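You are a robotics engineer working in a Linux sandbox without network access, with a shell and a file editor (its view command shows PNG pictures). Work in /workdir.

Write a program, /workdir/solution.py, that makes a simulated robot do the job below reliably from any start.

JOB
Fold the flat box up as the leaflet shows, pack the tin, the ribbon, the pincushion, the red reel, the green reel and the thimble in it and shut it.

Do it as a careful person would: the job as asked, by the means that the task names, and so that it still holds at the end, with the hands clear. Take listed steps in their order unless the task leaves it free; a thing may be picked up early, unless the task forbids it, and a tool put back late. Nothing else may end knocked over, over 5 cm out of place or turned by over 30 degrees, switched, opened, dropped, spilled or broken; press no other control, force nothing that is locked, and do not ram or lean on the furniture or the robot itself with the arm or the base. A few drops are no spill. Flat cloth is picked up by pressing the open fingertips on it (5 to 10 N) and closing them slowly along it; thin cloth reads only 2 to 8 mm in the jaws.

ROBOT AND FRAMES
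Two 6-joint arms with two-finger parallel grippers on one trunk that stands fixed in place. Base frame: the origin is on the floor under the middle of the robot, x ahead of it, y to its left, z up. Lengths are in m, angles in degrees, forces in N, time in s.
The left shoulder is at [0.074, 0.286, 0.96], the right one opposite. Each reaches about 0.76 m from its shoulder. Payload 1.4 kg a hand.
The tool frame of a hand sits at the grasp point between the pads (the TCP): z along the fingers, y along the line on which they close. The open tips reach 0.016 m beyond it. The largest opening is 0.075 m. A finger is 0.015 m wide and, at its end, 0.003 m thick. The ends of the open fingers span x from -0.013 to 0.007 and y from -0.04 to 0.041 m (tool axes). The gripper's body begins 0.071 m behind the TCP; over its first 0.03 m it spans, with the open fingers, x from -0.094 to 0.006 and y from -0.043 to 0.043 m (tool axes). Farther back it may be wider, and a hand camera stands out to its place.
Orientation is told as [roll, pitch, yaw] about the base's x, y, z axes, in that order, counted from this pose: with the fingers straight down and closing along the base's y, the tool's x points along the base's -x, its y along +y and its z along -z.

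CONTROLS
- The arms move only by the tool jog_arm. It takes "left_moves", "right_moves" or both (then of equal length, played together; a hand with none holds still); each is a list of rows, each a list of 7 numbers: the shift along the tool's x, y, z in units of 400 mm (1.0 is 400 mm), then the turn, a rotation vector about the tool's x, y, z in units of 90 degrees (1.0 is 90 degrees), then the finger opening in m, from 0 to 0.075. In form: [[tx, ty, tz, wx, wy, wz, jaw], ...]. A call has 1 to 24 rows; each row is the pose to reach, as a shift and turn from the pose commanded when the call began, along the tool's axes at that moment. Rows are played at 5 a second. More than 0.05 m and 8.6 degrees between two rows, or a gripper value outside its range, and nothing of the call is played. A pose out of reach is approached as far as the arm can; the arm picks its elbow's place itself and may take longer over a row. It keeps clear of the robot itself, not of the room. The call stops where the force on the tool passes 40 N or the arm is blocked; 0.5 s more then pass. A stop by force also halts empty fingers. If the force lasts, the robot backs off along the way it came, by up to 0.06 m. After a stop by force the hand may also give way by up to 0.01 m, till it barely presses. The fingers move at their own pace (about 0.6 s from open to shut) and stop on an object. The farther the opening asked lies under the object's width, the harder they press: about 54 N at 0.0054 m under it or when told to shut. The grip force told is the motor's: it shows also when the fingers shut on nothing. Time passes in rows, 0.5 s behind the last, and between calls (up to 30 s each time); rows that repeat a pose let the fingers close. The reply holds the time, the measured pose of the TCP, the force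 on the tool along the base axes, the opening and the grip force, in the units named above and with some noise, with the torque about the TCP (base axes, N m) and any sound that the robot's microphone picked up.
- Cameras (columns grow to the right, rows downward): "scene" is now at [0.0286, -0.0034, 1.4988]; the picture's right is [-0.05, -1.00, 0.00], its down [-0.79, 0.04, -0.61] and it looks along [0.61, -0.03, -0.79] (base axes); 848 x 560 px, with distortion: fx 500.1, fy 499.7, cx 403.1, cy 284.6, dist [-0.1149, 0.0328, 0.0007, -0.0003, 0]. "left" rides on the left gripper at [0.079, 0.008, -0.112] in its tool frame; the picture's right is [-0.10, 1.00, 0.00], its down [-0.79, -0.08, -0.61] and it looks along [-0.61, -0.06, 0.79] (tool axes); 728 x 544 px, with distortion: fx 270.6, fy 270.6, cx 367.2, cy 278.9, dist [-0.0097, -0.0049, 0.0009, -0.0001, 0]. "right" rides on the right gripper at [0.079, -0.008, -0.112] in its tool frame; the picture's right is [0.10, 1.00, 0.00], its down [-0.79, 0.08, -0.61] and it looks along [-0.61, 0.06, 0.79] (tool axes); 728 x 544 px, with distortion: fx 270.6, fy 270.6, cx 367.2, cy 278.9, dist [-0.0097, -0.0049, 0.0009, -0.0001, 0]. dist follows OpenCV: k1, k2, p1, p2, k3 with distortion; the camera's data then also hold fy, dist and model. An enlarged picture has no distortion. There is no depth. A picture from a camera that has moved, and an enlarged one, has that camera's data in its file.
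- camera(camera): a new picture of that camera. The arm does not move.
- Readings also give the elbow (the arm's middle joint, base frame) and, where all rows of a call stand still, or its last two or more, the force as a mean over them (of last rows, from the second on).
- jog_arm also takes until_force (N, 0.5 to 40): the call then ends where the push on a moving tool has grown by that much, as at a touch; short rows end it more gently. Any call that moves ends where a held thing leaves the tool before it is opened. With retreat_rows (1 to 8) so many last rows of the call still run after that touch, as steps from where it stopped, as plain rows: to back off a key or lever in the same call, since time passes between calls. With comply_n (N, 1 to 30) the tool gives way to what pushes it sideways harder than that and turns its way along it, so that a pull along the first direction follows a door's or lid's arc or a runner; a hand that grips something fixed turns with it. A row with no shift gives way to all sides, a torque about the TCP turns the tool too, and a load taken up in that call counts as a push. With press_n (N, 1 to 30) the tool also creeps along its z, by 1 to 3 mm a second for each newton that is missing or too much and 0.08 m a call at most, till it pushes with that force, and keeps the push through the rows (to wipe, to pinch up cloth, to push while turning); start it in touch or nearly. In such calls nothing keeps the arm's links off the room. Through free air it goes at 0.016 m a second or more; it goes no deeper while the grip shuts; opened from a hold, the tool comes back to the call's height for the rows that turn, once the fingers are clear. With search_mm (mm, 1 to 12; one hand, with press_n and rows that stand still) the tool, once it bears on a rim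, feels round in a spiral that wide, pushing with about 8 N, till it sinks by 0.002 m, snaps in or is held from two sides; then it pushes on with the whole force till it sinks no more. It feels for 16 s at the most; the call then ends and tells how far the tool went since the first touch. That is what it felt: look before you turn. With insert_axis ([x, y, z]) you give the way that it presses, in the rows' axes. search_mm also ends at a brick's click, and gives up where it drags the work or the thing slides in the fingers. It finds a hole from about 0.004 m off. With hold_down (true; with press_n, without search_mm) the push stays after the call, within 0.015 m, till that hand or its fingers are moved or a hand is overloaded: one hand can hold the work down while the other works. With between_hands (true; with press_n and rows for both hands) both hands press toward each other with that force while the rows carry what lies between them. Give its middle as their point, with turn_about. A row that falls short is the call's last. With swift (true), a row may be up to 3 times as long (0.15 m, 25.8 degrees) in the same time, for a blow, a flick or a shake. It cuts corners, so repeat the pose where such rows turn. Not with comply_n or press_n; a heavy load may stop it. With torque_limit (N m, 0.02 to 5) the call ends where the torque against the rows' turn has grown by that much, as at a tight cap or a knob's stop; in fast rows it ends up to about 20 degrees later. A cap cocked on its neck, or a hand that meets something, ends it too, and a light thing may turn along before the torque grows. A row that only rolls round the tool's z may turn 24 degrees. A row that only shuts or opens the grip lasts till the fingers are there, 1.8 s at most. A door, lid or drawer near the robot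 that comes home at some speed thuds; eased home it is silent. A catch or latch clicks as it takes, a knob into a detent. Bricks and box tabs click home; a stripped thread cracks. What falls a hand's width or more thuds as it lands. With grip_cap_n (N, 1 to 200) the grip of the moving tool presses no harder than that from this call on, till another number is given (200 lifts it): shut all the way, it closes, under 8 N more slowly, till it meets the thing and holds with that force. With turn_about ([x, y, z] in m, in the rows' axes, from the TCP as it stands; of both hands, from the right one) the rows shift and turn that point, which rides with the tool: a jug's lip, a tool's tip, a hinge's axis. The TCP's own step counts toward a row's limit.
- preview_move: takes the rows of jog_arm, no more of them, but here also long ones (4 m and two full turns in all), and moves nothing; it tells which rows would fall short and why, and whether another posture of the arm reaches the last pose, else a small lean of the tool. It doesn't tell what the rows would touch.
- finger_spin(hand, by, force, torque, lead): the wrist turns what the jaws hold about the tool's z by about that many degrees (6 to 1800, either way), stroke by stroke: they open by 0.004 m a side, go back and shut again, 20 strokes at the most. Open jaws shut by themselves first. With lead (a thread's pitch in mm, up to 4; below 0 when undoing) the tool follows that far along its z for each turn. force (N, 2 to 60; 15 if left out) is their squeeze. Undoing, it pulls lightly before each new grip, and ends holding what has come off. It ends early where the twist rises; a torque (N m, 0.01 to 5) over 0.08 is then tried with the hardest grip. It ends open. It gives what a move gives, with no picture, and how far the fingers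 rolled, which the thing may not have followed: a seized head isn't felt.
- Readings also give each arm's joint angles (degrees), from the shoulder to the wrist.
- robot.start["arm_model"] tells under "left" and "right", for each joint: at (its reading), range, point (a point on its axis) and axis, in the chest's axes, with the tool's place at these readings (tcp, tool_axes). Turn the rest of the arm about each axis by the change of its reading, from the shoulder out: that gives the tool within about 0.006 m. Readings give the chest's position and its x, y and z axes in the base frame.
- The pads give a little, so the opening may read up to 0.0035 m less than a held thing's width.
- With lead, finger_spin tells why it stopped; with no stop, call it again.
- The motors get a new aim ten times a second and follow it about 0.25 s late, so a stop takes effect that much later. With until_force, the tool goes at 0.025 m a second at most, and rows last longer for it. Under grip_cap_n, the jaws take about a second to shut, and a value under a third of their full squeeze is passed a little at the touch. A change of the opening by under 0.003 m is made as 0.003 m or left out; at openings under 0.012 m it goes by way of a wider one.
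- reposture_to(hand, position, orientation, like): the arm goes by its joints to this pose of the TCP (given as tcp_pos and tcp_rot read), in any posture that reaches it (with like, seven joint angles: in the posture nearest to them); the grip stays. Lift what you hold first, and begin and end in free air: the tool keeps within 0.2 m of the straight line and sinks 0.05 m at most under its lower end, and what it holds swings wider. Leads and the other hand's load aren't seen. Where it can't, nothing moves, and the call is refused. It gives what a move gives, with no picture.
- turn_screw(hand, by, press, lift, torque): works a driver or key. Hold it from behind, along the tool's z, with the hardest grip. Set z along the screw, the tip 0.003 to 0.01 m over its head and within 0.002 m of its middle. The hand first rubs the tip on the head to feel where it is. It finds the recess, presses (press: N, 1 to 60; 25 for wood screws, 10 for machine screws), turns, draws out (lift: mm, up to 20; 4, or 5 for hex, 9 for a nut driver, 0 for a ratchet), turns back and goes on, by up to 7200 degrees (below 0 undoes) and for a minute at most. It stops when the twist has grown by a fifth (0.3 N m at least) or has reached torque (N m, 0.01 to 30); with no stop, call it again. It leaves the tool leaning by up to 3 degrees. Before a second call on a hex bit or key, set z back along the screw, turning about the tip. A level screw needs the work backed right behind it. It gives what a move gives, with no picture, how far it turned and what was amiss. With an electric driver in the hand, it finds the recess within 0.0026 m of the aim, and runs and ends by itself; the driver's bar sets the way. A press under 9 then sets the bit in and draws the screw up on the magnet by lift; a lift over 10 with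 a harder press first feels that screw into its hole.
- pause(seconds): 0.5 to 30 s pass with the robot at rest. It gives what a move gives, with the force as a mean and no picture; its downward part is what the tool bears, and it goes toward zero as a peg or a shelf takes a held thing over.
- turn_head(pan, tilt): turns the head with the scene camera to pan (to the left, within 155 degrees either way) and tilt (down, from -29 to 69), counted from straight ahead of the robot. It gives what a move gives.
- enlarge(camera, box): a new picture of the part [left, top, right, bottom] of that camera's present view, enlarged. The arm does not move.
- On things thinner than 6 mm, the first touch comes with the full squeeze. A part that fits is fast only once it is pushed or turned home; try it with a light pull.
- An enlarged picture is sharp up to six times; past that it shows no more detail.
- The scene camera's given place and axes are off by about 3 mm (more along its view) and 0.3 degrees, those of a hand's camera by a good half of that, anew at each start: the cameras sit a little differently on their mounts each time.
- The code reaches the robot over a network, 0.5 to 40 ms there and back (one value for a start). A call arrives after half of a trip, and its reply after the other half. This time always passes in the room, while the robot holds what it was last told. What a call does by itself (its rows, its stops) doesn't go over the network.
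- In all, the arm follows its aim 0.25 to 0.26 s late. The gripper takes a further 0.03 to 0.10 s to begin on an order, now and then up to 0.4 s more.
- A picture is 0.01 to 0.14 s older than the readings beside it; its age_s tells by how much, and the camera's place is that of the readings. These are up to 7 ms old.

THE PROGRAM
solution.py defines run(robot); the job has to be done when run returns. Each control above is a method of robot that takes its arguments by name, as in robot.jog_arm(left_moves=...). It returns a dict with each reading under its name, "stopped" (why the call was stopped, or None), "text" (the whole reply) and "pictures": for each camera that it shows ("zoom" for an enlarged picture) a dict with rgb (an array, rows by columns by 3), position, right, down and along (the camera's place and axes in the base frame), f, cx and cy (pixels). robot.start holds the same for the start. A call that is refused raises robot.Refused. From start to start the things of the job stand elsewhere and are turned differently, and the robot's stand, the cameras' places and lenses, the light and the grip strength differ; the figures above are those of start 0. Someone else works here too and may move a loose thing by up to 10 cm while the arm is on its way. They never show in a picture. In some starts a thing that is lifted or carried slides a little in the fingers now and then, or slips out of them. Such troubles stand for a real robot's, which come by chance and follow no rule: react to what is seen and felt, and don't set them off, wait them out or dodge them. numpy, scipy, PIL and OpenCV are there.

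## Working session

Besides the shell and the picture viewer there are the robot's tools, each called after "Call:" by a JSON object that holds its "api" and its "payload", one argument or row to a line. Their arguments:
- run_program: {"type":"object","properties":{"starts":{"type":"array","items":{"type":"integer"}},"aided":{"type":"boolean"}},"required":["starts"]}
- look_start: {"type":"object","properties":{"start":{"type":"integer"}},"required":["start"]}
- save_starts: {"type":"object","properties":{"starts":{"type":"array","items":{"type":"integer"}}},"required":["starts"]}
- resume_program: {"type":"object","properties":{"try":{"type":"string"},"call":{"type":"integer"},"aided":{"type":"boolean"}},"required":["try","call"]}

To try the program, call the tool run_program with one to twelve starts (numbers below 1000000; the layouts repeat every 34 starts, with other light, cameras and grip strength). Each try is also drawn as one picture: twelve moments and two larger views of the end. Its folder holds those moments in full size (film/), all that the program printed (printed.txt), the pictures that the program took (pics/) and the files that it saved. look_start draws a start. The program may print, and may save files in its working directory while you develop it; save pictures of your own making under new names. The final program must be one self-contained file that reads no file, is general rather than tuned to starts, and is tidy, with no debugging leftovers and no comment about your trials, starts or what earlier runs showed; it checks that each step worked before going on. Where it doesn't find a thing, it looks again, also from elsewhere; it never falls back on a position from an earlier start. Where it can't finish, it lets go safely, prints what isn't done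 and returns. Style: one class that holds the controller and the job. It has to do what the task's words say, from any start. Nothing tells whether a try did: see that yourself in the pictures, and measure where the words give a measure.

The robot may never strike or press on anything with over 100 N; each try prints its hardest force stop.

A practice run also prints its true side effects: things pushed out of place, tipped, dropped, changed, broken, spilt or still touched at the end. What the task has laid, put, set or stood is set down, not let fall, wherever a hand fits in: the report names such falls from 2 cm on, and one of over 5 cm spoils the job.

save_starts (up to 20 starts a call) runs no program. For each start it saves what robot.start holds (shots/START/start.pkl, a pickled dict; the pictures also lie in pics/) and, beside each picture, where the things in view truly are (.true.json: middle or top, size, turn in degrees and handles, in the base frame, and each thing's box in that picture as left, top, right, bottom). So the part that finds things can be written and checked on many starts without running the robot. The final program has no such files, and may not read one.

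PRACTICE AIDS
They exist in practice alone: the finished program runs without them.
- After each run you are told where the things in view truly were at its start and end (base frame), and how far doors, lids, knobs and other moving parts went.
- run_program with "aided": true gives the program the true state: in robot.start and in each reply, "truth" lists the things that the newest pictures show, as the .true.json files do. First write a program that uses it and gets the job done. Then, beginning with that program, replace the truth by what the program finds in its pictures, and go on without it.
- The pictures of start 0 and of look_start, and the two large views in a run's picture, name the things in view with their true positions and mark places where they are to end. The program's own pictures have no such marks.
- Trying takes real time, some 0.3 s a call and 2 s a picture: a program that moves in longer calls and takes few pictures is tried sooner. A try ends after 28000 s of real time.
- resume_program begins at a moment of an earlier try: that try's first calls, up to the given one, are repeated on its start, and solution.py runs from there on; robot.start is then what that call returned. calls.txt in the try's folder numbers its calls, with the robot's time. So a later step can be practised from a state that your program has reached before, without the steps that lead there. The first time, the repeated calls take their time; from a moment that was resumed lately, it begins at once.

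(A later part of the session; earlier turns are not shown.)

```bash
cd /workdir && wc -l p1_head.py p1b_pic.py p2_arm.py p3_see.py p4_job.py p5_pack.py dev.py dry.py mk.py fin.py && cat p1_head.py && cat p1b_pic.py
```

```text
   201 p1_head.py
   144 p1b_pic.py
   290 p2_arm.py
   258 p3_see.py
   496 p4_job.py
   220 p5_pack.py
    96 dev.py
    97 dry.py
     8 mk.py
     6 fin.py
  1816 total
"""Folds a flat mailer box, packs six sewing things in it and shuts it. Lengths are in mm."""
from contextlib import suppress
from types import SimpleNamespace

import cv2
import numpy as np
from scipy.linalg import block_diag
from scipy.spatial import ConvexHull
from scipy.spatial.transform import Rotation

LEFT, RIGHT, SCENE = 'left', 'right', 'scene'
HANDS = (LEFT, RIGHT)
X, Y, Z = np.eye(3)
ZERO = np.zeros(3)


class Failed(Exception):
    """A step did not have the effect that it should have."""


class Slipped(Failed):
    """What the fingers held has left them."""


def unit(v):
    return np.asarray(v, float) / np.linalg.norm(v)


def sin(degrees):
    return np.sin(np.radians(degrees))


def cos(degrees):
    return np.cos(np.radians(degrees))


def rotation(vector):
    return cv2.Rodrigues(np.asarray(vector, float))[0]


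def rotation_vector(matrix):
    return Rotation.from_matrix(matrix).as_rotvec()


def pose(position=ZERO, axes=np.eye(3)):
    result = np.eye(4)
    result[:3, :3], result[:3, 3] = axes, position
    return result


def shift(x=0, y=0, z=0):
    return pose((x, y, z))


def turn(axis, degrees, point=ZERO):
    """The turn about the line through point."""
    axes = rotation(unit(axis) * np.radians(degrees))
    return pose(point - axes @ point, axes)


def apply(frame, points):
    return np.asarray(points, float) @ frame[:3, :3].T + frame[:3, 3]


def inverse(frame):
    return pose(-frame[:3, 3] @ frame[:3, :3], frame[:3, :3].T)


def blend(a, b, share):
    return pose(a[:3, 3] + share * (b[:3, 3] - a[:3, 3]),
                a[:3, :3] @ rotation(share * rotation_vector(a[:3, :3].T @ b[:3, :3])))


def stages(a, b, length, degrees):
    """How many steps of that length and turn lead from one pose to the other."""
    angle = np.degrees(np.linalg.norm(rotation_vector(a[:3, :3].T @ b[:3, :3])))
    return max(1, int(np.ceil(max(np.linalg.norm(b[:3, 3] - a[:3, 3]) / length, angle / degrees))))


def tool(tip, along, camera):
    """The pose with the fingertips at tip, the fingers pointing along and the camera on the given side."""
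    z = unit(along)
    x = unit(camera - z * (z @ camera))
    return pose(tip, np.c_[x, np.cross(z, x), z])


def leaning(toward, degrees):
    """Straight down, tipped so that the fingers point that many degrees toward a level direction."""
    return unit(toward) * sin(degrees) - Z * cos(degrees)


def level(heading):
    return X * cos(heading) + Y * sin(heading)


def slanted(tip, heading, lean, roll=0):
    """The pose whose fingers point toward a heading by lean, with the camera behind them and then rolled."""
    return tool(tip, leaning(level(heading), lean), -level(heading)) @ turn(Z, roll)


def key(target, jaw=None, force=ZERO, moment=ZERO, rows=1):
    """A point of a path: fingertip pose, opening, and the force and moment that the hand exerts there."""
    return target, jaw, np.r_[force, moment].astype(float), rows


def bulge(axes, direction, height=0):
    """How far the shut fingers stand out from the middle of their tips in a direction, up to a height above it."""
    corners = np.array([(x, y, 0) for x in (7.5, -7.5) for y in (2.5, -2.5)]) @ axes.T
    edges = np.array([(x, y, -1) for x in (0, -0.95) for y in (0.29, -0.29)]) @ axes.T
    lengths = np.clip((height - corners[:, 2]) / np.maximum(edges[:, 2], 0.1), 0, 70) if height else np.zeros(4)
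    return max((corners @ direction).max(), ((corners + edges * lengths[:, None]) @ direction).max())


def ramp(x, *pairs):
    """The value at x of the broken line through x0, y0, x1, y1 and so on."""
    return np.interp(x, pairs[::2], pairs[1::2])


def swung(out, angle):
    """The direction along a panel that stands at the angle, and the direction in which it folds on."""
    return out * cos(angle) + Z * sin(angle), Z * cos(angle) - out * sin(angle)


# The arms.
MOVING = [0, 1, 3, 4, 5, 6]                                # the joints of a reading that exist
STIFFNESS = np.array([80e3, 80e3, 80e3, 10e3, 10e3, 10e3])   # N mm per radian
FRICTION = np.radians([0.22, 1.35, 1.0, 0.8, 0.75, 0.85])    # how far a joint trails its command
MOST_STRAIN = np.radians(16.5)                             # a joint that trails more counts as blocked
TIP = shift(-3, 0, 12.5)                                   # between the fingertips, in the tool frame
DOWN = np.diag([-1.0, 1, -1])                              # the tool's axes at roll, pitch and yaw 0
OPEN = 75
MOUNT = 160, 885                                           # x and z of the front edge of the plate under the arms
PARK = {LEFT: tool((300, 520, 900), leaning((1, 1, 0), 15), -X - Y),
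        RIGHT: tool((300, -400, 900), leaning((1, 0, 0), 15), -X)}
WATCH = {LEFT: slanted((-35, 255, 190), -75, 27), RIGHT: slanted((0, -200, 170), 90, 27)}   # from the box's middle
GAUGE = {LEFT: [slanted((400, 430, 900), -90, 10), slanted((400, 170, 920), 0, 0),        # for finding the arms' offsets
                slanted((440, 110, 860), 90, 0), slanted((400, 370, 860), -90, 47, -90)],
         RIGHT: [slanted((400, -50, 920), 90, 15), slanted((370, 40, 900), 0, 15),
                 slanted((420, 120, 860), 92, 45, 50), slanted((370, 120, 860), 88, 40, -70)]}
LOOKOUTS = [slanted((330, -170, 940), 10, 10), slanted((480, -120, 940), 20, 30), slanted((400, 60, 980), 60, 20)]
# Ways to take a thing: the fingers' lean forward and sideways, and how far they stay short of its middle.
SLANTS = [(22, 0, 0), (30, 0, 0), (40, 0, 0), (50, 0, 0), (55, 0, 0), (58, 0, 0), (55, 0, 7), (58, 0, 7), (55, 0, 14), (5, 13, 0)]
LIFTS = [(-8, 4.5), (12, 3), (-22, 6), (22, 4.5), (2, 7.5)]   # places along an edge, and leans, for taking it up

# The blank: where its creases lie, and how wide the panels are.
SIDE, WALL, EAR, CARD = 86.5, 53.5, 63.3, 3
FRONT, BACK, LID, FLAP, WING = -66.5, 66.5, 119.6, 243.1, 82


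def mirrored(half):
    return half + [(-x, y) for x, y in half[::-1]]


def blank():
    """Each panel: its parent, a point of its crease, the way outward from that, and its outline when flat."""
    panels = {
        'base': (None, ZERO, X, mirrored([(SIDE, FRONT), (SIDE, BACK)])),
        'front': ('base', FRONT * Y, -Y, mirrored([(SIDE, FRONT), (88, -71.5), (88, -119.5)])),
        'top': ('front', -119.5 * Y, -Y, mirrored([(84, -119.5), (84, -126.3)])),
        'inner': ('top', -126.3 * Y, -Y, mirrored([(83.5, -126.3), (81.2, -177), (66, -177), (62.8, -180),
                                                   (32.8, -180), (28.5, -177)])),
        'back': ('base', BACK * Y, Y, mirrored([(87, BACK), (87, LID)])),
        'lid': ('back', LID * Y, Y, mirrored([(83, LID), (83, FLAP)])),
        'flap': ('lid', FLAP * Y, Y, mirrored([(77.3, FLAP), (65.5, 287.7)]))}
    for sign, name in ((1, 'far'), (-1, 'near')):
        def outline(points, along=1):
            return [(sign * x, along * y) for x, y in points]
        panels[name + ' side'] = ('base', sign * SIDE * X, sign * X,
                                  outline([(SIDE, -63.5), (140, -63.5), (140, 63.5), (SIDE, 63.5)]))
        panels[name + ' wing'] = ('lid', sign * WING * X, sign * X, outline([
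            (WING, 126.3), (92, 128.3), (100, 133.5), (109, 143.5), (118.5, 158), (127.6, 176), (127.6, 218.7), (WING, 237.5)]))
        for along, end in ((1, ' back ear'), (-1, ' front ear')):
            panels[name + end] = (name + ' side', along * EAR * Y, along * Y,
                                  outline([(90, EAR), (138.2, EAR), (138.2, 103), (128, 123), (90, 123)], along))
    return panels


PANELS = blank()


def folded(angles):
    """How each panel is moved from where it lies flat, with the creases at these angles."""
    frames = {}
    for name, (parent, point, out, _) in PANELS.items():
        fold = turn(np.cross(out, Z), angles.get(name, 0), point + Z * CARD / 2)
        frames[name] = frames[parent] @ fold if parent else fold
    return frames


def one_finger(tip, out, lean, jaw, force, tilt=0, rows=1, camera=Y):
    """The key at which the outer of the open fingers exerts a force with its tip. The fingers point inward
    by lean and away from the camera's side by tilt."""
    hand = turn(np.cross(Z, out), lean) @ turn(np.cross(camera, Z), -tilt) @ tool(ZERO, -Z, camera)
    middle = tip - hand[:3, 1] * np.sign(hand[:3, 1] @ out) * jaw / 2
    return key(shift(*middle) @ hand, jaw, force, np.cross(tip - middle, force), rows)


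def nudge(y, z, lean, force=ZERO, rows=1, x=0):
    """The key at which shut fingers that point toward the front by lean push on the card."""
    return key(shift(x, y, z) @ turn(X, -lean) @ tool(ZERO, -Z, -X), 0, force, rows=rows)



def slab(outline):
    """Points along a panel's edges, the edges' directions, and the planes that bound the panel."""
    corners = np.c_[outline, np.zeros(len(outline))]
    points, directions = [], []
    for a, b in zip(corners, np.roll(corners, 1, 0)):
        count = int(np.linalg.norm(b - a) / 5)
        points += [a + (b - a) * (k + 0.5) / count + Z * z for k in range(count) for z in (0, CARD)]
        directions += [unit(b - a)] * 2 * count
    planes = ConvexHull(np.vstack([corners, corners + Z * CARD])).equations
    return np.array(points), np.array(directions), np.unique(planes.round(5), axis=0)


def carried(name):
    """The panel and all that hang on it."""
    return [name] + [other for child, panel in PANELS.items() if panel[0] == name for other in carried(child)]


SLABS = {name: slab(panel[3]) for name, panel in PANELS.items()}
CREASES = list(PANELS)[1:]
OWNERS = np.concatenate([[name] * len(SLABS[name][0]) for name in PANELS])


def interior(name, margin=9):
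    """Points all over a panel that keep a margin from its edges."""
    points = grid(np.array([0, 50, CARD / 2]), 250, 10).reshape(-1, 3)
    upright = SLABS[name][2][SLABS[name][2][:, 2] == 0]
    return points[(points @ upright[:, :3].T + upright[:, 3]).max(1) < -margin]


def covered(frames, eye, rays):
    """Which of the rays from the eye meet one of these panels."""
    result = np.zeros(len(rays), bool)
    for name, frame in frames.items():
        planes = SLABS[name][2] @ inverse(frame)
        slopes = planes[:, :3] @ rays.T + 1e-12
        lengths = -(planes @ np.r_[eye, 1])[:, None] / slopes
        result |= np.where(slopes < 0, lengths, 0).max(0) < np.where(slopes > 0, lengths, np.inf).min(0)
    return result


# What is estimated from pictures, in mm and degrees: the errors of the cameras' mounts, the joints' offsets,
# the errors of the arms' stands, the box's place and turn, and the creases' angles.
MOUNTS = {LEFT: slice(0, 6), RIGHT: slice(6, 12), SCENE: slice(12, 18)}
OFFSETS = {LEFT: slice(18, 24), RIGHT: slice(24, 30)}
STANDS = {LEFT: slice(30, 36), RIGHT: slice(36, 42)}
PLACE, ANGLES = slice(42, 46), slice(46, 46 + len(CREASES))
TABLE = 740
GUESS = np.r_[[0] * 18, [0, 0.7, 0.7, 0, 0, 0] * 2, [0, 0, 0, 0, -0.9, 0] * 2, 420, 160, TABLE, 0, [0] * len(CREASES)]
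DOUBT = np.r_[[0.9, 0.9, 2.5, 0.15, 0.15, 0.15] * 2, 3, 3, 6, 0.3, 0.3, 0.3, [0.5, 0.5, 0.7, 3, 2, 3] * 2,
              [99, 99, 99, 0.25, 0.4, 0.1] * 2, 50, 50, 0.7, 10, [0.3] * len(CREASES)]
WOBBLE = np.array([1.2, 1.2, 1.2, 0.25, 0.25, 0.25])        # what is off anew in each picture


def small(motion):
    return pose(motion[:3], rotation(np.radians(motion[3:])))


def pixels(view, points):
    """Where points of the camera's frame lie in the picture."""
    depth = np.maximum(points[..., 2], 1)
    x, y = points[..., 0] / depth, points[..., 1] / depth
    k1, k2, p1, p2, k3 = view.lens
    r = np.minimum(x * x + y * y, 3)
    scale = 1 + r * (k1 + r * (k2 + r * k3)) + 2 * (p1 * y + p2 * x)
    return np.stack([x * scale + p2 * r, y * scale + p1 * r], -1) * view.focal + view.centre


def sample(image, at):
    return cv2.remap(image, np.clip(at, -9, 9999).astype(np.float32), None, cv2.INTER_LINEAR)


def tints(rgb):
    """The smoothed picture, and each pixel's warmth and greenness."""
    smooth = cv2.GaussianBlur(rgb.astype(np.float32), (0, 0), 1) + 2
    red, green, blue = np.log(smooth).transpose(2, 0, 1)
    return smooth, np.dstack([red - blue, green - (red + blue) / 2])


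def table_tint(rgb):
    """The tint of the bluest large area."""
    smooth, tint = tints(rgb)
    tint = tint[smooth.max(2) > 45]
    warmth = np.percentile(tint[:, 0], 5)
    for _ in range(3):
        warmth, greenness = np.median(tint[np.abs(tint[:, 0] - warmth) < 0.12], axis=0)
    return np.array([warmth, greenness])


def colours(rgb, table):
    """Each pixel's tint relative to the table, what speaks for card (1) or table (-1), and a contrast
    that steps up from table to card."""
    smooth, tint = tints(rgb)
    tint -= table
    plain = (np.abs(tint[..., 1]) < 0.22) & (smooth.max(2) > 22)
    evidence = plain * (1.0 * (np.abs(tint[..., 0] - 0.95) < 0.33) - (np.abs(tint[..., 0]) < 0.2))
    contrast = smooth[..., 0] - np.exp(table[0] + 0.42) * smooth[..., 2]
    return tint, evidence.astype(np.float32), contrast.astype(np.float32)


def grid(centre, reach, step):
    """Points of a level square; x grows with the column and y with the row."""
    x, y = np.meshgrid(*[np.arange(-(reach // step), reach // step + 1) * step] * 2)
    return centre + np.dstack([x, y, 0 * x])


def thing(radius, height, shown, middle, warmth, greenness, grasp, slot, heading=90):
    """A round thing. The part of it whose tint lies in these ranges has the radius shown and its middle that high.
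    The fingertips take it at the height grasp, and they set it down at its slot in the box with that heading."""
    return SimpleNamespace(radius=radius, height=height, shown=shown, middle=middle, grasp=grasp,
                           tints=np.transpose([warmth, greenness]), slot=np.r_[slot, 0], heading=heading)


THINGS = {'tin': thing(24, 20, 24, 10, (-3, -0.3), (-0.5, 0.1), 13, (-42, 28)),
          'ribbon': thing(23, 20, 23, 11, (1.2, 4), (0.22, 2), 13, (0, -18)),
          'pincushion': thing(23, 28, 21, 18, (0.4, 1.15), (-0.8, -0.24), 12, (42, 28)),
          'red reel': thing(16, 30, 16, 16, (1.12, 4), (-2, -0.38), 17, (-50, -22)),
          'green reel': thing(16, 30, 16, 16, (-1, 0.65), (0.33, 2), 17, (50, -22)),
          'thimble': thing(10, 23, 7, 20, (0.22, 0.6), (-0.12, 0.12), 13, (0, 30), 0)}


def hand_balls(jaw):
    """Balls (x, y, z, radius) that cover fingers, gripper and camera, in the fingertips' frame."""
    finger = [(0, 2, -4, 6), (-5, 4, -20, 10), (-5, 7, -42, 13), (-29, 7, -44, 13)]
    finger += [(x, 12, -70, 14) for x in (-5, -27, -49, -71)]
    balls = [(x, side * (jaw / 2 + y), z, radius) for x, y, z, radius in finger for side in (1, -1)]
    balls += [(x, y, -96, 16) for x in (-7, -41, -75) for y in (-29, 0, 29)] + [(-41, 0, z, 31) for z in (-117, -142, -167)]
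    return np.array(balls + [(93, 0, -134, 18), (58, 0, -139, 8), (23, 0, -139, 8)])


def hand_hulls(jaw):
    """The corners of each finger and of the gripper's body, in the fingertips' frame."""
    finger = [(x, y, 4) for x in (-9, 9) for y in (-1, 4)] + [(x, y, -74) for x in (-86, 11) for y in (-1, 28)]
    body = [(x, y, z) for x in (-94, 11) for y in (-50, 50) for z in (-74, -110)]
    return [(finger + jaw / 2 * Y) * (1, side, 1) for side in (1, -1)] + [np.array(body)]


def off_mount(frame, gap=34):
    """The fingertip pose (base frame), moved forward as far as the hand needs to pass the arms' mounting plate."""
    balls = hand_balls(OPEN)
    x, _, z = apply(frame, balls[:, :3]).T
    room = (balls[:, 3] + gap) ** 2 - np.maximum(np.abs(z - MOUNT[1]) - 10, 0) ** 2
    return shift(x=max(0, np.where(room > 0, MOUNT[0] + np.sqrt(np.abs(room)) - x, 0).max())) @ frame
```

```bash
cd /workdir && cat p2_arm.py
```

```text
class BoxPacker:
    """Controller, vision and job. Paths are given in the frame self.box: its origin is on the table
    under the middle of the box's base, x runs along the front wall and y toward the lid."""

    def __init__(self, robot):
        self.robot = robot
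        self.state = dict(robot.start)
        self.spread = np.diag(DOUBT ** 2)
        self.adopt(GUESS.copy())
        self.chain, self.tints, self.sounds = {}, {}, []
        self.places, self.packed, self.crossed, self.held, self.latched = {}, {}, set(), None, False
        self.goal, self.sent, self.jaw = {}, {}, {}
        self.load, self.bias, self.lead, self.strain = {}, {}, {}, {}
        chest = pose(np.multiply(self.state['chest position'], 1000), np.transpose(self.state['chest axes']))
        for hand in HANDS:
            model = robot.start['arm_model'][hand]
            axes = np.array(model['axis'])[MOVING] @ chest[:3, :3].T
            end = Rotation.from_matrix(np.transpose(model['tool_axes'])).as_matrix()
            self.chain[hand] = dict(
                zero=np.radians(model['at'])[MOVING], limits=np.radians(model['range'])[MOVING].T,
                points=apply(chest, np.array(model['point'])[MOVING] * 1000),
                axes=axes / np.linalg.norm(axes, axis=1)[:, None],
                tip=chest @ pose(np.multiply(model['tcp'], 1000), end) @ TIP)
            self.jaw[hand] = self.width(hand)
            self.trust(hand)

    # ---------------------------------------------------------------- readings and kinematics

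    def call(self, name, **arguments):
        try:
            reply = getattr(self.robot, name)(**arguments)
        except self.robot.Refused as refusal:
            return {'stopped': f'{name} was refused: {refusal}', 'text': ''}
        self.state.update(reply)
        self.sounds.append(str(reply.get('heard')))
        return reply

    def width(self, hand):
        return self.state[hand + '_grip_width'] * 1000

    def forward(self, hand, joints):
        """The fingertip pose and its Jacobian at these joint angles."""
        chain, frame, points, axes = self.chain[hand], np.eye(4), [], []
        for point, axis, angle in zip(chain['points'], chain['axes'], joints - chain['zero']):
            points.append(apply(frame, point))
            axes.append(frame[:3, :3] @ axis)
            step = rotation(axis * angle)
            frame = frame @ pose(point - step @ point, step)
        frame = frame @ chain['tip']
        return frame, np.vstack([np.cross(axes, frame[:3, 3] - points).T, np.transpose(axes)])

    def actual(self, hand, joints):
        """As forward, for joint readings and with what is known of the arm's errors."""
        frame, jacobian = self.forward(hand, joints + self.offset[hand])
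        return self.stand[hand] @ frame, jacobian

    def solve(self, hand, target, joints, firm=200):
        """The readings nearest to joints that put the fingertips at target (base frame), within
        the joints' ranges, and the miss that remains; firm is the mm that a radian counts for."""
        low, high = self.chain[hand]['limits'] + np.radians([[2, 2, 10, 1, 5, 2], [-2, -2, -5, -1, -5, -2]])
        weights = np.array([1, 1, 1, firm, firm, firm])
        joints = np.clip(joints, low, high)
        for _ in range(40):
            frame, jacobian = self.actual(hand, joints)
            miss = weights * np.r_[target[:3, 3] - frame[:3, 3], rotation_vector(target[:3, :3] @ frame[:3, :3].T)]
            jacobian = jacobian * weights[:, None]
            for _ in range(2):
                step = np.linalg.solve(jacobian.T @ jacobian + 10 * np.eye(6), jacobian.T @ miss)
                jacobian[:, ((joints <= low) & (step < 0)) | ((joints >= high) & (step > 0))] = 0
            if np.abs(step).max() < 2e-5:
                break
            joints = np.clip(joints + step * min(1, 0.4 / np.abs(step).max()), low, high)
        return joints, np.abs(miss).max()

    def posture(self, hand, target, firm=200):
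        """As solve, from a plain elbow-up posture whose roll suits the target."""
        chain = self.chain[hand]
        away = target[:3, 3] - 200 * target[:3, 2] - chain['points'][0]
        heading = np.arctan2(away[1], away[0])
        joints = np.r_[heading * np.sign(chain['axes'][0][2]), np.radians([35, 85, 50, 90, 0])]
        camera = self.forward(hand, joints)[0][:3, :3].T @ target[:3, 0]
        joints[5] = -np.arctan2(camera[1], camera[0]) * np.sign(-chain['axes'][5] @ chain['tip'][:3, 2])
        return self.solve(hand, target, joints, firm=firm)

    def reaches(self, hand, *targets):
        return all(self.posture(hand, self.box @ target)[1] < 0.5 for target in targets)

    def joints(self, hand):
        """The joint readings, sharpened by the finer reading of the tool's pose."""
        axes = Rotation.from_euler('xyz', self.state[hand + '_tcp_rot'], degrees=True).as_matrix() @ DOWN
        read = pose(np.multiply(self.state[hand + '_tcp_pos'], 1000), axes) @ TIP
        joints = np.radians(self.state[hand + '_joint angles'])[MOVING]
        frame, jacobian = self.forward(hand, joints)
        miss = np.r_[read[:3, 3] - frame[:3, 3], rotation_vector(axes @ frame[:3, :3].T)]
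        weights = np.array([1, 1, 1, 200, 200, 200])
        jacobian = jacobian * weights[:, None]
        return joints + np.linalg.solve(jacobian.T @ jacobian + 1e3 * np.eye(6), jacobian.T @ (miss * weights))

    def where(self, hand):
        """The measured fingertip pose."""
        return inverse(self.box) @ self.actual(hand, self.joints(hand))[0]

    def aim(self, hand):
        """The fingertip pose last asked for."""
        return inverse(self.box) @ self.actual(hand, self.goal[hand])[0]

    def compliance(self, hand, direction):
        """How far the fingertips give for each newton along a direction."""
        levers = self.forward(hand, self.goal[hand])[1][:3].T @ self.box[:3, :3] @ direction
        return levers @ (levers / STIFFNESS)

    # ---------------------------------------------------------------- motion

    def restate(self, hand):
        """States the last command anew as an absolute pose, as rows only count from the one before."""
        angles = Rotation.from_matrix(self.sent[hand][:3, :3] @ DOWN).as_euler('xyz', degrees=True)
        self.call('reposture_to', hand=hand, position=(self.sent[hand][:3, 3] / 1000).tolist(),
                  orientation=angles.tolist(), like=self.state[hand + '_joint angles'])

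    def relax(self, hand):
        """Makes the command equal to where the arm stands."""
        self.goal[hand] = np.radians(self.state[hand + '_joint angles'])[MOVING]
        self.sent[hand] = self.forward(hand, self.goal[hand])[0] @ inverse(TIP)
        for store in (self.load, self.bias, self.lead, self.strain):
            store[hand] = np.zeros(6)
        self.restate(hand)

    def commands(self, hand, joints, load):
        """The tool pose to send so that the soft joints come to rest at joints while exerting load."""
        strain = self.forward(hand, joints)[1].T @ load / STIFFNESS + self.bias[hand]
        strain *= min(1, MOST_STRAIN / max(np.abs(strain).max(), 1e-9))
        change = 10 * (joints - self.goal[hand]) + strain - self.strain[hand]
        self.lead[hand] = np.clip(self.lead[hand] + np.clip(change, -0.025, 0.025), -FRICTION, FRICTION)
        self.goal[hand], self.strain[hand], self.load[hand] = joints, strain, load
        low, high = self.chain[hand]['limits'] + np.radians([[0.5, 0.5, 4, 0.3, 1, 0.5], [-0.5, -0.5, -1, -0.3, -1, -0.5]])
        return self.forward(hand, np.clip(joints + strain + self.lead[hand], low, high))[0] @ inverse(TIP)

    def play(self, plans, **options):
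        """Plays, for one hand or both, rows of (joints, opening, load in the base frame)."""
        rows = {hand: [] for hand in plans}
        last = {hand: self.sent[hand] for hand in plans}
        for i in range(max(map(len, plans.values()))):
            now = {hand: plan[min(i, len(plan) - 1)] for hand, plan in plans.items()}
            targets = {hand: self.commands(hand, joints, load) for hand, (joints, _, load) in now.items()}
            count = max(stages(last[hand], targets[hand], 48, 8.3) for hand in plans)
            for hand in plans:
                self.jaw[hand] = float(np.clip(now[hand][1], 0, OPEN))
                rows[hand] += [(blend(last[hand], targets[hand], (k + 1) / count), self.jaw[hand]) for k in range(count)]
            last = targets
        for first in range(0, len(rows[hand]), 24):
            moves = {}
            for hand in plans:
                part = rows[hand][first:first + 24]
                steps = [inverse(self.sent[hand]) @ target for target, _ in part]
                moves[hand + '_moves'] = [
                    np.r_[step[:3, 3] / 400, rotation_vector(step[:3, :3]) / (np.pi / 2), jaw / 1000].tolist()
                    for step, (_, jaw) in zip(steps, part)]
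                self.sent[hand] = part[-1][0]
            preview, due = self.call('preview_move', **moves)['text'], self.state['clock'] + 0.2 * len(part)
            stopped = preview if 'fall short' in preview else self.call('jog_arm', **moves, **options)['stopped']
            if not stopped and self.state['clock'] < due:
                stopped = 'the move ended early'
            if stopped:
                for hand in plans:
                    self.relax(hand)
                raise (Slipped if 'left the tool' in stopped else Failed)(f'the arm was stopped: {stopped}')

    def plan(self, hand, keys, pace=16, slack=8):
        """Rows along straight lines through the keys, which may be missed by slack."""
        joints, jaw, load = self.goal[hand], self.jaw[hand], self.load[hand]
        start, rows = self.box @ self.aim(hand), []
        for target, next_jaw, next_load, least in keys:
            target = self.box @ target
            next_jaw = jaw if next_jaw is None else next_jaw
            next_load = (next_load.reshape(2, 3) @ self.box[:3, :3].T).ravel()
            count = max(least, stages(start, target, pace, pace / 4))
            for share in np.linspace(0, 1, count + 1)[1:]:
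                joints, miss = self.solve(hand, blend(start, target, share), joints)
                if miss > slack:
                    raise Failed(f'the {hand} hand cannot reach {target[:3, 3].round()}')
                rows.append((joints, jaw + share * (next_jaw - jaw), load + share * (next_load - load)))
            start, jaw, load = target, next_jaw, next_load
        return rows

    def move(self, hand, *keys, pace=16, rest=1, slack=8):
        rows = self.plan(hand, keys, pace, slack)
        self.play({hand: rows + rows[-1:] * rest})

    def together(self, left, right, rest=2):
        """Moves both hands through their keys, which lie so close that each takes the rows it asks for."""
        plans = {hand: self.plan(hand, keys, 48) for hand, keys in zip(HANDS, (left, right))}
        self.play({hand: rows + rows[-1:] * rest for hand, rows in plans.items()})

    def correct(self, hand, gain=0.8):
        """Adds what the arm lags behind its aim to the commands that follow."""
        most = np.radians([3, 4, 4, 12, 12, 8])
        self.bias[hand] = np.clip(self.bias[hand] + gain * (self.goal[hand] - self.joints(hand)), -most, most)

    def settle(self, hand, tolerance=1.5):
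        """Brings the fingertips, in free air, to their aim."""
        for gain in (0.9, 0.6, 0.6):
            if np.linalg.norm((self.where(hand) - self.aim(hand))[:3, 3]) < tolerance:
                return
            self.correct(hand, gain)
            self.play({hand: [(self.goal[hand], self.jaw[hand], self.load[hand])] * 3})

    def track(self, hand, keys, stride):
        """Moves through the keys against a load that is only roughly known."""
        for first in range(0, len(keys), stride):
            self.move(hand, *keys[first:first + stride])
            self.correct(hand)

    def grip(self, hand, jaw, cap=200):
        """Sets the opening with the hand at rest and tells the width that results."""
        self.play({hand: [(self.goal[hand], jaw, self.load[hand])] * 3}, grip_cap_n=cap)
        return self.width(hand)

    def unload(self, hand):
        """Eases off all force."""
        bias, load = self.bias[hand], self.load[hand]
        if bias.any() or load.any():
            jacobian = self.forward(hand, self.goal[hand])[1]
            self.load[hand] = load + np.linalg.lstsq(jacobian.T, bias * STIFFNESS, rcond=1e-5)[0]
            self.bias[hand] = np.zeros(6)
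            self.move(hand, key(self.aim(hand), rows=3), rest=0)

    def over(self, target, z):
        """The pose that much higher, and clear of the mounting plate."""
        return inverse(self.box) @ off_mount(self.box @ shift(z=z) @ target)

    def rise(self, hand, z):
        self.move(hand, *[key(self.over(self.aim(hand), z * share)) for share in (0.3, 0.65, 1)], slack=25)

    def descend(self, hand, target, jaw, height=110):
        """Travels to above the target, takes a glance at the box and comes down."""
        above = [self.over(target, z) for z in np.linspace(max(0, height - 25 - target[2, 3]), 0, 4)]
        self.travel(hand, above[0], jaw, height, 25)
        self.glance(hand)
        if self.posture(hand, self.box @ target)[1] > 8:
            raise Failed(f'the {hand} hand cannot reach the box')
        self.move(hand, *map(key, above[1:-1]), key(target), pace=26, rest=2, slack=30)

    def travel(self, hand, target, jaw=None, height=110, slack=8):
        """Goes up to the height, over, and down to the target, which may be missed by slack."""
        self.unload(hand)
        start, target = self.box @ self.aim(hand), self.box @ target
        final, miss = self.posture(hand, target)
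        if miss > slack:
            raise Failed(f'the {hand} hand cannot reach {target[:3, 3].round()}')
        ceiling = max(self.box[2, 3] + height, min(start[2, 3], target[2, 3]))
        columns = []
        for frame, joints in ((start, self.goal[hand]), (target, final)):
            rise = max(0, ceiling - frame[2, 3])
            columns.append([joints])
            for z in np.linspace(0, rise, int(np.ceil(rise / 25)) + 1)[1:]:
                columns[-1].append(self.solve(hand, off_mount(shift(z=z) @ frame), columns[-1][-1], firm=30)[0])
        first, last = columns[0][-1], columns[1][-1]
        ends = [self.actual(hand, joints)[0] for joints in (first, last)]
        count = max(stages(*ends, 36, 360), int(np.degrees(np.abs(last - first).max()) / 6) + 1)
        over = []
        for share in np.linspace(0, 1, count + 1)[1:-1]:
            joints = first + share * (last - first)
            frame = self.actual(hand, joints)[0]
            frame[2, 3] = ends[0][2, 3] + share * (ends[1][2, 3] - ends[0][2, 3])
            over.append(self.solve(hand, off_mount(frame), joints, firm=30)[0])
        jaw = self.jaw[hand] if jaw is None else jaw
        rows = [(joints, self.jaw[hand], np.zeros(6)) for joints in columns[0]]
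        rows += [(joints, jaw, np.zeros(6)) for joints in over + columns[1][:0:-1]]
        if len(columns[1]) > 1:
            self.play({hand: rows + rows[-1:]})
            self.verify(hand)
            rows = []
        self.play({hand: rows + [(final, jaw, np.zeros(6))] * 3})

    def verify(self, hand):
        """Makes sure that a hand in free air is about where it was sent."""
        for _ in range(2):
            if np.linalg.norm((self.where(hand) - self.aim(hand))[:3, 3]) < 16:
                return
            self.restate(hand)
        raise Failed(f'the {hand} hand fell short')

    def park(self, hand, height=110):
        self.travel(hand, inverse(self.box) @ PARK[hand], None, height, 60)

    def look_from(self, hand, viewpoint):
        """Takes the open hand to about this pose of the base frame."""
        self.travel(hand, inverse(self.box) @ viewpoint, OPEN, slack=60)
```

```bash
cd /workdir && cat p3_see.py
```

```text
    # ---------------------------------------------------------------- seeing the box

    def adopt(self, belief):
        self.belief = belief
        self.offset = {hand: np.radians(belief[OFFSETS[hand]]) for hand in HANDS}
        self.stand = {hand: small(belief[STANDS[hand]]) for hand in HANDS}
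        self.box = shift(*belief[PLACE][:3]) @ turn(Z, belief[PLACE][3])
        self.angles = dict(zip(CREASES, belief[ANGLES]))

    def trust(self, hand):
        """Takes into account that an arm's errors leave its fingertips within some millimetres of their reading
        when they point straight down ahead of the shoulder."""
        frame, jacobian = self.forward(hand, np.radians([0, 35, 85, 50, 90, 0]))
        rows = np.zeros((3, len(self.belief)))
        rows[:, OFFSETS[hand]] = np.radians(jacobian[:3])
        rows[:, STANDS[hand]] = np.c_[np.eye(3), np.radians(np.cross(frame[:3, 3], np.eye(3)))]
        gain = self.spread @ rows.T @ np.linalg.inv(rows @ self.spread @ rows.T + 2.2 ** 2 * np.eye(3))
        self.spread -= gain @ rows @ self.spread
        self.adopt(self.belief - gain @ rows @ self.belief)

    def expect(self, angles, doubt):
        """Puts new guesses in the place of these creases' estimates."""
        for name, angle in angles.items():
            index = ANGLES.start + CREASES.index(name)
            self.belief[index] = angle
            self.spread[index] = self.spread[:, index] = 0
            self.spread[index, index] = doubt ** 2
        self.adopt(self.belief)

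    def view(self, camera, picture):
        read = pose(np.multiply(picture['position'], 1000),
                    Rotation.from_matrix(np.c_[picture['right'], picture['down'], picture['along']]).as_matrix())
        view = SimpleNamespace(camera=camera, wobble=np.zeros(6), rgb=picture['rgb'],
                               lens=np.array(picture.get('dist', np.zeros(5))),
                               focal=np.array([picture['f'], picture.get('fy', picture['f'])]),
                               centre=np.array([picture['cx'], picture['cy']]))
        view.joints = self.joints(camera) if camera in HANDS else None
        view.carrier = self.forward(camera, view.joints)[0] if camera in HANDS else pose(read[:3, 3])
        view.mount = inverse(view.carrier) @ read
        if camera not in self.tints:
            self.tints[camera] = table_tint(view.rgb)
        view.tint, view.evidence, view.contrast = colours(view.rgb, self.tints[camera])
        if camera in HANDS:
            for corners in hand_hulls(self.width(camera)):
                outline = cv2.convexHull(pixels(view, apply(inverse(view.mount), corners)).astype(np.int32))
                cv2.fillConvexPoly(view.evidence, outline, 0)
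        return view

    def look(self, camera):
        return self.view(camera, self.call('camera', camera=camera)['pictures'][camera])

    def close_up(self, corner, opposite):
        """An enlarged picture of the space between two points of the base frame."""
        points = np.array(np.meshgrid(*zip(corner, opposite))).reshape(3, -1).T
        at = self.seen_at(self.overview, points)
        box = np.clip([at.min(0), at.max(0)], 0, self.overview.rgb.shape[1::-1]).ravel()
        return self.view(SCENE, self.call('enlarge', camera=SCENE, box=box.tolist())['pictures']['zoom'])

    def eye(self, view):
        """The camera's true pose in the base frame, the pose of what carries it, and that one's Jacobian."""
        carrier, jacobian = view.carrier, None
        if view.camera in HANDS:
            carrier, jacobian = self.actual(view.camera, view.joints)
        return carrier @ small(view.wobble) @ view.mount @ small(self.belief[MOUNTS[view.camera]]), carrier, jacobian

    def panels(self, **angles):
        return {name: self.box @ frame for name, frame in folded({**self.angles, **angles}).items()}

    def seen_at(self, view, points):
        """Where points of the base frame lie in the picture."""
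        return pixels(view, apply(inverse(self.eye(view)[0]), points))

    def search(self, view, reach, turns):
        """Finds the box within reach and these turns of where it was, by its shape as seen on the table."""
        eye, step, half = self.eye(view)[0][:3, 3], 3, 110
        seen = sample(view.evidence, self.seen_at(view, apply(self.box, grid(ZERO, half * step + reach, step))))
        shape = covered(self.panels(), eye, apply(self.box, grid(ZERO, half * step, step)).reshape(-1, 3) - eye)
        shape = shape.reshape(2 * half + 1, -1).astype(np.float32)
        found = []
        for angle in turns:
            turned = cv2.warpAffine(shape, cv2.getRotationMatrix2D((half, half), -float(angle), 1), shape.shape)
            _, score, _, corner = cv2.minMaxLoc(cv2.matchTemplate(seen, turned, cv2.TM_CCORR))
            found.append((score / shape.sum(), angle, np.subtract(corner, reach // step) * step))
        score, angle, offset = max(found, key=lambda entry: entry[0])
        if score < 0.2:
            raise Failed('the box is not in the picture')
        yaw = (self.belief[PLACE][3] + angle + 180) % 360 - 180
        self.belief[PLACE] = *apply(self.box, np.r_[offset, 0]), yaw
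        self.adopt(self.belief)

    def scan(self, views, name, angles):
        """Tries a crease at these angles and takes the one that explains the pictures best."""
        scores, moving = np.zeros(len(angles)), carried(name)
        trials = [self.panels(**{name: angle}) for angle in angles]
        for view in views:
            eye = self.eye(view)[0]
            rows, columns = 3 * np.array(np.nonzero(view.evidence[::3, ::3]))
            flat = cv2.undistortPoints(((np.c_[columns, rows] - view.centre) / view.focal)[:, None], np.eye(3), view.lens)
            rays = np.c_[flat[:, 0], np.ones(len(rows))] @ eye[:3, :3].T
            swept = pixels(view, np.vstack([apply(inverse(eye) @ frames[other], SLABS[other][0])
                                            for frames in trials for other in moving]))
            near = np.all((np.c_[columns, rows] > swept.min(0)) & (np.c_[columns, rows] < swept.max(0)), axis=1)
            near[near] = ~covered({other: frame for other, frame in trials[0].items() if other not in moving},
                                  eye[:3, 3], rays[near])
            rays, evidence = rays[near], view.evidence[rows[near], columns[near]]
            scores += [evidence[covered({other: frames[other] for other in moving}, eye[:3, 3], rays)].sum()
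                       for frames in trials]
        best = angles[np.argmax(scores - 0.15 * np.abs(angles - self.angles[name]))]
        self.expect({name: best}, 10)

    def edges(self, view, span):
        """How far the box's outline against the table lies from where it is expected, at many points, and
        how that changes with the estimates and with the picture's wobble."""
        eye, carrier, jacobian = self.eye(view)
        frames, origin = self.panels(), eye[:3, 3]
        points = np.vstack([apply(frames[name], SLABS[name][0]) for name in PANELS])
        normals = np.cross(np.vstack([SLABS[name][1] @ frames[name][:3, :3].T for name in PANELS]), points - origin)
        normals /= np.linalg.norm(normals, axis=1)[:, None]
        ahead, behind = [covered(frames, origin, points + side * normals - origin) for side in (0.3, -0.3)]
        normals[ahead] *= -1
        keep = (ahead != behind) & ~covered(frames, origin, points + 5 * normals - origin)
        points, normals, owners = points[keep], normals[keep], OWNERS[keep]
        steps = np.arange(-span - 3, span + 3.1, 0.5)
        size = np.linalg.norm(points - origin, axis=1) / view.focal[0]
        at = pixels(view, apply(inverse(eye), points[:, None] + (size[:, None] * steps)[..., None] * normals[:, None]))
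        contrast, evidence = sample(view.contrast, at), sample(view.evidence, at)
        strength = (contrast[:, 4:-8] - contrast[:, 8:-4]) * np.exp(-0.5 * (steps[6:-6] / span) ** 2 * (span > 5))
        strength *= (np.maximum(evidence[:, :-12], evidence[:, 3:-9]) > 0.5) & (evidence[:, 12:] < -0.5)
        keep = strength.max(1) > 0
        misses = (steps[6:-6][strength.argmax(1)] * size)[keep]
        points, normals, owners = points[keep], normals[keep], owners[keep]

        def levers(frame):
            return np.c_[normals @ frame[:3, :3], np.radians(np.cross(points - frame[:3, 3], normals) @ frame[:3, :3])]
        rows = np.zeros((len(points), len(self.belief)))
        rows[:, MOUNTS[view.camera]] = -levers(eye)
        if view.camera in HANDS:
            rows[:, OFFSETS[view.camera]] = -levers(pose(carrier[:3, 3])) @ np.vstack([np.radians(jacobian[:3]), jacobian[3:]])
            rows[:, STANDS[view.camera]] = -levers(pose())
        rows[:, PLACE] = levers(pose(self.box[:3, 3]))[:, [0, 1, 2, 5]]
        for index, name in enumerate(CREASES, ANGLES.start):
            _, point, out, _ = PANELS[name]
            lever = levers(frames[name] @ shift(*point + Z * CARD / 2))[:, 3:] @ np.cross(out, Z)
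            rows[:, index] = lever * np.isin(owners, carried(name))
        view.debug = at[:, len(steps) // 2], keep, misses  # DEV
        return misses, rows, -levers(carrier)

    def fit(self, views, spans=(24, 14, 8, 4, 4)):
        """Updates all estimates from the pictures. Tells how many points of the outline agree with each."""
        count = len(self.belief)
        known = block_diag(np.linalg.inv(self.spread), np.diag(np.tile(WOBBLE, len(views)) ** -2))
        first, moved = self.belief.copy(), np.zeros(len(known))
        for view in views:
            view.wobble = np.zeros(6)
        for span in spans:
            misses, rows, wobbles = zip(*[self.edges(view, span) for view in views])
            rows, all_misses = np.c_[np.vstack(rows), block_diag(*wobbles)], np.concatenate(misses)
            step = np.zeros(len(known))
            for width in np.geomspace(span, span / 5, 8):
                weighted = rows.T * (0.7 / (1 + ((all_misses - rows @ step) / width) ** 2) ** 2 * (4 / span) ** 2)
                information = known + weighted @ rows
                step = np.linalg.solve(information, weighted @ all_misses - known @ moved)
            moved += step
            self.adopt(first + moved[:count])
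            for view, wobble in zip(views, moved[count:].reshape(-1, 6)):
                view.wobble = wobble
        self.spread = np.linalg.inv(information)[:count, :count]
        return [int((np.abs(miss) < 1.5).sum()) for miss in misses]

    def conflicts(self, view):
        """At how many points the picture shows the table where card should be."""
        eye, points = self.eye(view)[0][:3, 3], []
        for name, frame in self.panels().items():
            inner = apply(frame, interior(name))
            points.append(inner[np.abs((inner - eye) @ frame[:3, 2]) > 0.4 * np.linalg.norm(inner - eye, axis=1)])
        table = cv2.erode((view.evidence < -0.8).astype(np.uint8), np.ones((5, 5)))
        return int(sample(table, self.seen_at(view, np.vstack(points))[None]).sum())

    def loosen(self, length, degrees):
        """Allows for the box having shifted and its creases having moved."""
        self.spread[PLACE, PLACE] += np.diag([length, length, 0, length / 3]) ** 2
        self.spread[ANGLES, ANGLES] += np.diag([degrees if angle > 5 else degrees / 4 for angle in self.angles.values()]) ** 2

    def survey(self, hands, ranges):
        """Measures where the box is and how its creases stand, from the head and these hands; the named
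        creases may lie anywhere in their ranges."""
        middle = apply(self.box, (0, 50, 0))
        views = [self.close_up(middle - (250, 330, 0), middle + (250, 330, 60))] + [self.look(hand) for hand in hands]
        self.search(views[0], 120, np.arange(-33, 34, 3))
        self.loosen(10, 4)
        spread = self.spread.copy()
        for _ in range(2 if ranges else 1):
            self.spread = spread.copy()
            for name, (low, high) in ranges.items():
                self.scan(views, name, np.arange(low, high, 3))
            agreeing = sum(self.fit(views))
        if agreeing < 60:
            raise Failed('the box does not look as it should')
        return views

    def glance(self, hand):
        """Checks and refines the box's place from a hand that is about to touch it."""
        view = self.look(hand)
        if self.conflicts(view) > 20:
            raise Failed('the box is not where it was')
        self.loosen(2, 1)
        self.fit([view], (8, 4, 4))

    # ---------------------------------------------------------------- seeing the table and the things

    def measure_table(self):
        """Finds the table's free top, its near edge and the foot of the leaflet's stand."""
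        self.cells = grid(np.array([500, 100, TABLE]), 450, 5)
        eye = self.eye(self.overview)[0][:3, 3]
        top = sample(self.overview.evidence, self.seen_at(self.overview, self.cells)) < -0.5
        top |= covered(self.panels(), eye, self.cells.reshape(-1, 3) - eye).reshape(top.shape)
        top = cv2.morphologyEx(np.pad(top, 12).astype(np.uint8), cv2.MORPH_CLOSE, np.ones((17, 17)))[12:-12, 12:-12]
        x, y = self.cells[0, :, 0], self.cells[:, 0, 1]
        self.edge = np.percentile(x[top[(y > -80) & (y < 400)].argmax(1)], 80) + 8
        beyond = (top[(y > 60) & (y < 480)] == 0) & (x > self.edge + 200) | (x == x[-1])
        self.leaflet = np.percentile(x[beyond.argmax(1)], 3)
        self.room = cv2.distanceTransform(top * (x > self.edge).astype(np.uint8), cv2.DIST_L2, 5) * 5

    def space(self, points):
        """How far points of the base frame are from the rim of the table's free top."""
        column, row = np.clip(np.rint((points - self.cells[0, 0])[..., :2] / 5), 0, len(self.room) - 1).astype(int).T
        return self.room[row, column]

    def spot(self, view, name, centre, reach):
        """Where the thing stands within reach of centre, or None."""
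        item, step = THINGS[name], 1.5
        points = grid(np.r_[centre[:2], self.box[2, 3] + item.middle], reach + 50, step)
        at = self.seen_at(view, points)
        tint, light = sample(view.tint, at), sample(view.rgb, at).max(2)
        ground = sample(view.evidence, at) < -0.5
        own = np.all((tint > item.tints[0]) & (tint < item.tints[1]), axis=2) & (light > 20)
        if name == 'thimble':
            own &= light > 0.45 * np.median(light[ground] if ground.any() else light)
        own = cv2.morphologyEx(own.astype(np.uint8), cv2.MORPH_OPEN, np.ones((3, 3)))
        _, labels, stats, _ = cv2.connectedComponentsWithStats(cv2.morphologyEx(own, cv2.MORPH_CLOSE, np.ones((3, 3))))
        found = []
        for label in np.flatnonzero(stats[1:, cv2.CC_STAT_AREA] * step ** 2 > item.shown ** 2) + 1:
            hull = cv2.convexHull(cv2.findNonZero((labels == label).astype(np.uint8)))
            moments = cv2.moments(hull)
            place = points[0, 0] + np.array([moments['m10'], moments['m01'], 0]) * step / moments['m00']
            slant = unit(place - self.eye(view)[0][:3, 3])
            expected = item.shown * (np.pi * item.shown - 4 * (item.height - item.middle) * np.hypot(*slant[:2]) / slant[2])
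            filled = cv2.fillConvexPoly(np.zeros_like(own), hull, 1)
            around = cv2.dilate(filled, np.ones((15, 15))) > cv2.dilate(filled, np.ones((7, 7)))
            size = filled.sum() * step ** 2 / expected
            score = min(size, 1 / size) * min(1, 1.3 * own[filled > 0].mean())
            if name == 'thimble':
                score *= ground[around].mean() * min(1, 0.5 * filled.sum() / cv2.minEnclosingCircle(hull)[1] ** 2)
            if score > 0.25 and np.abs(place - centre)[:2].max() < reach and self.space(place) > 0:
                found.append((score, place - Z * item.middle))
        return max(found, key=lambda entry: entry[0])[1] if found else None
```

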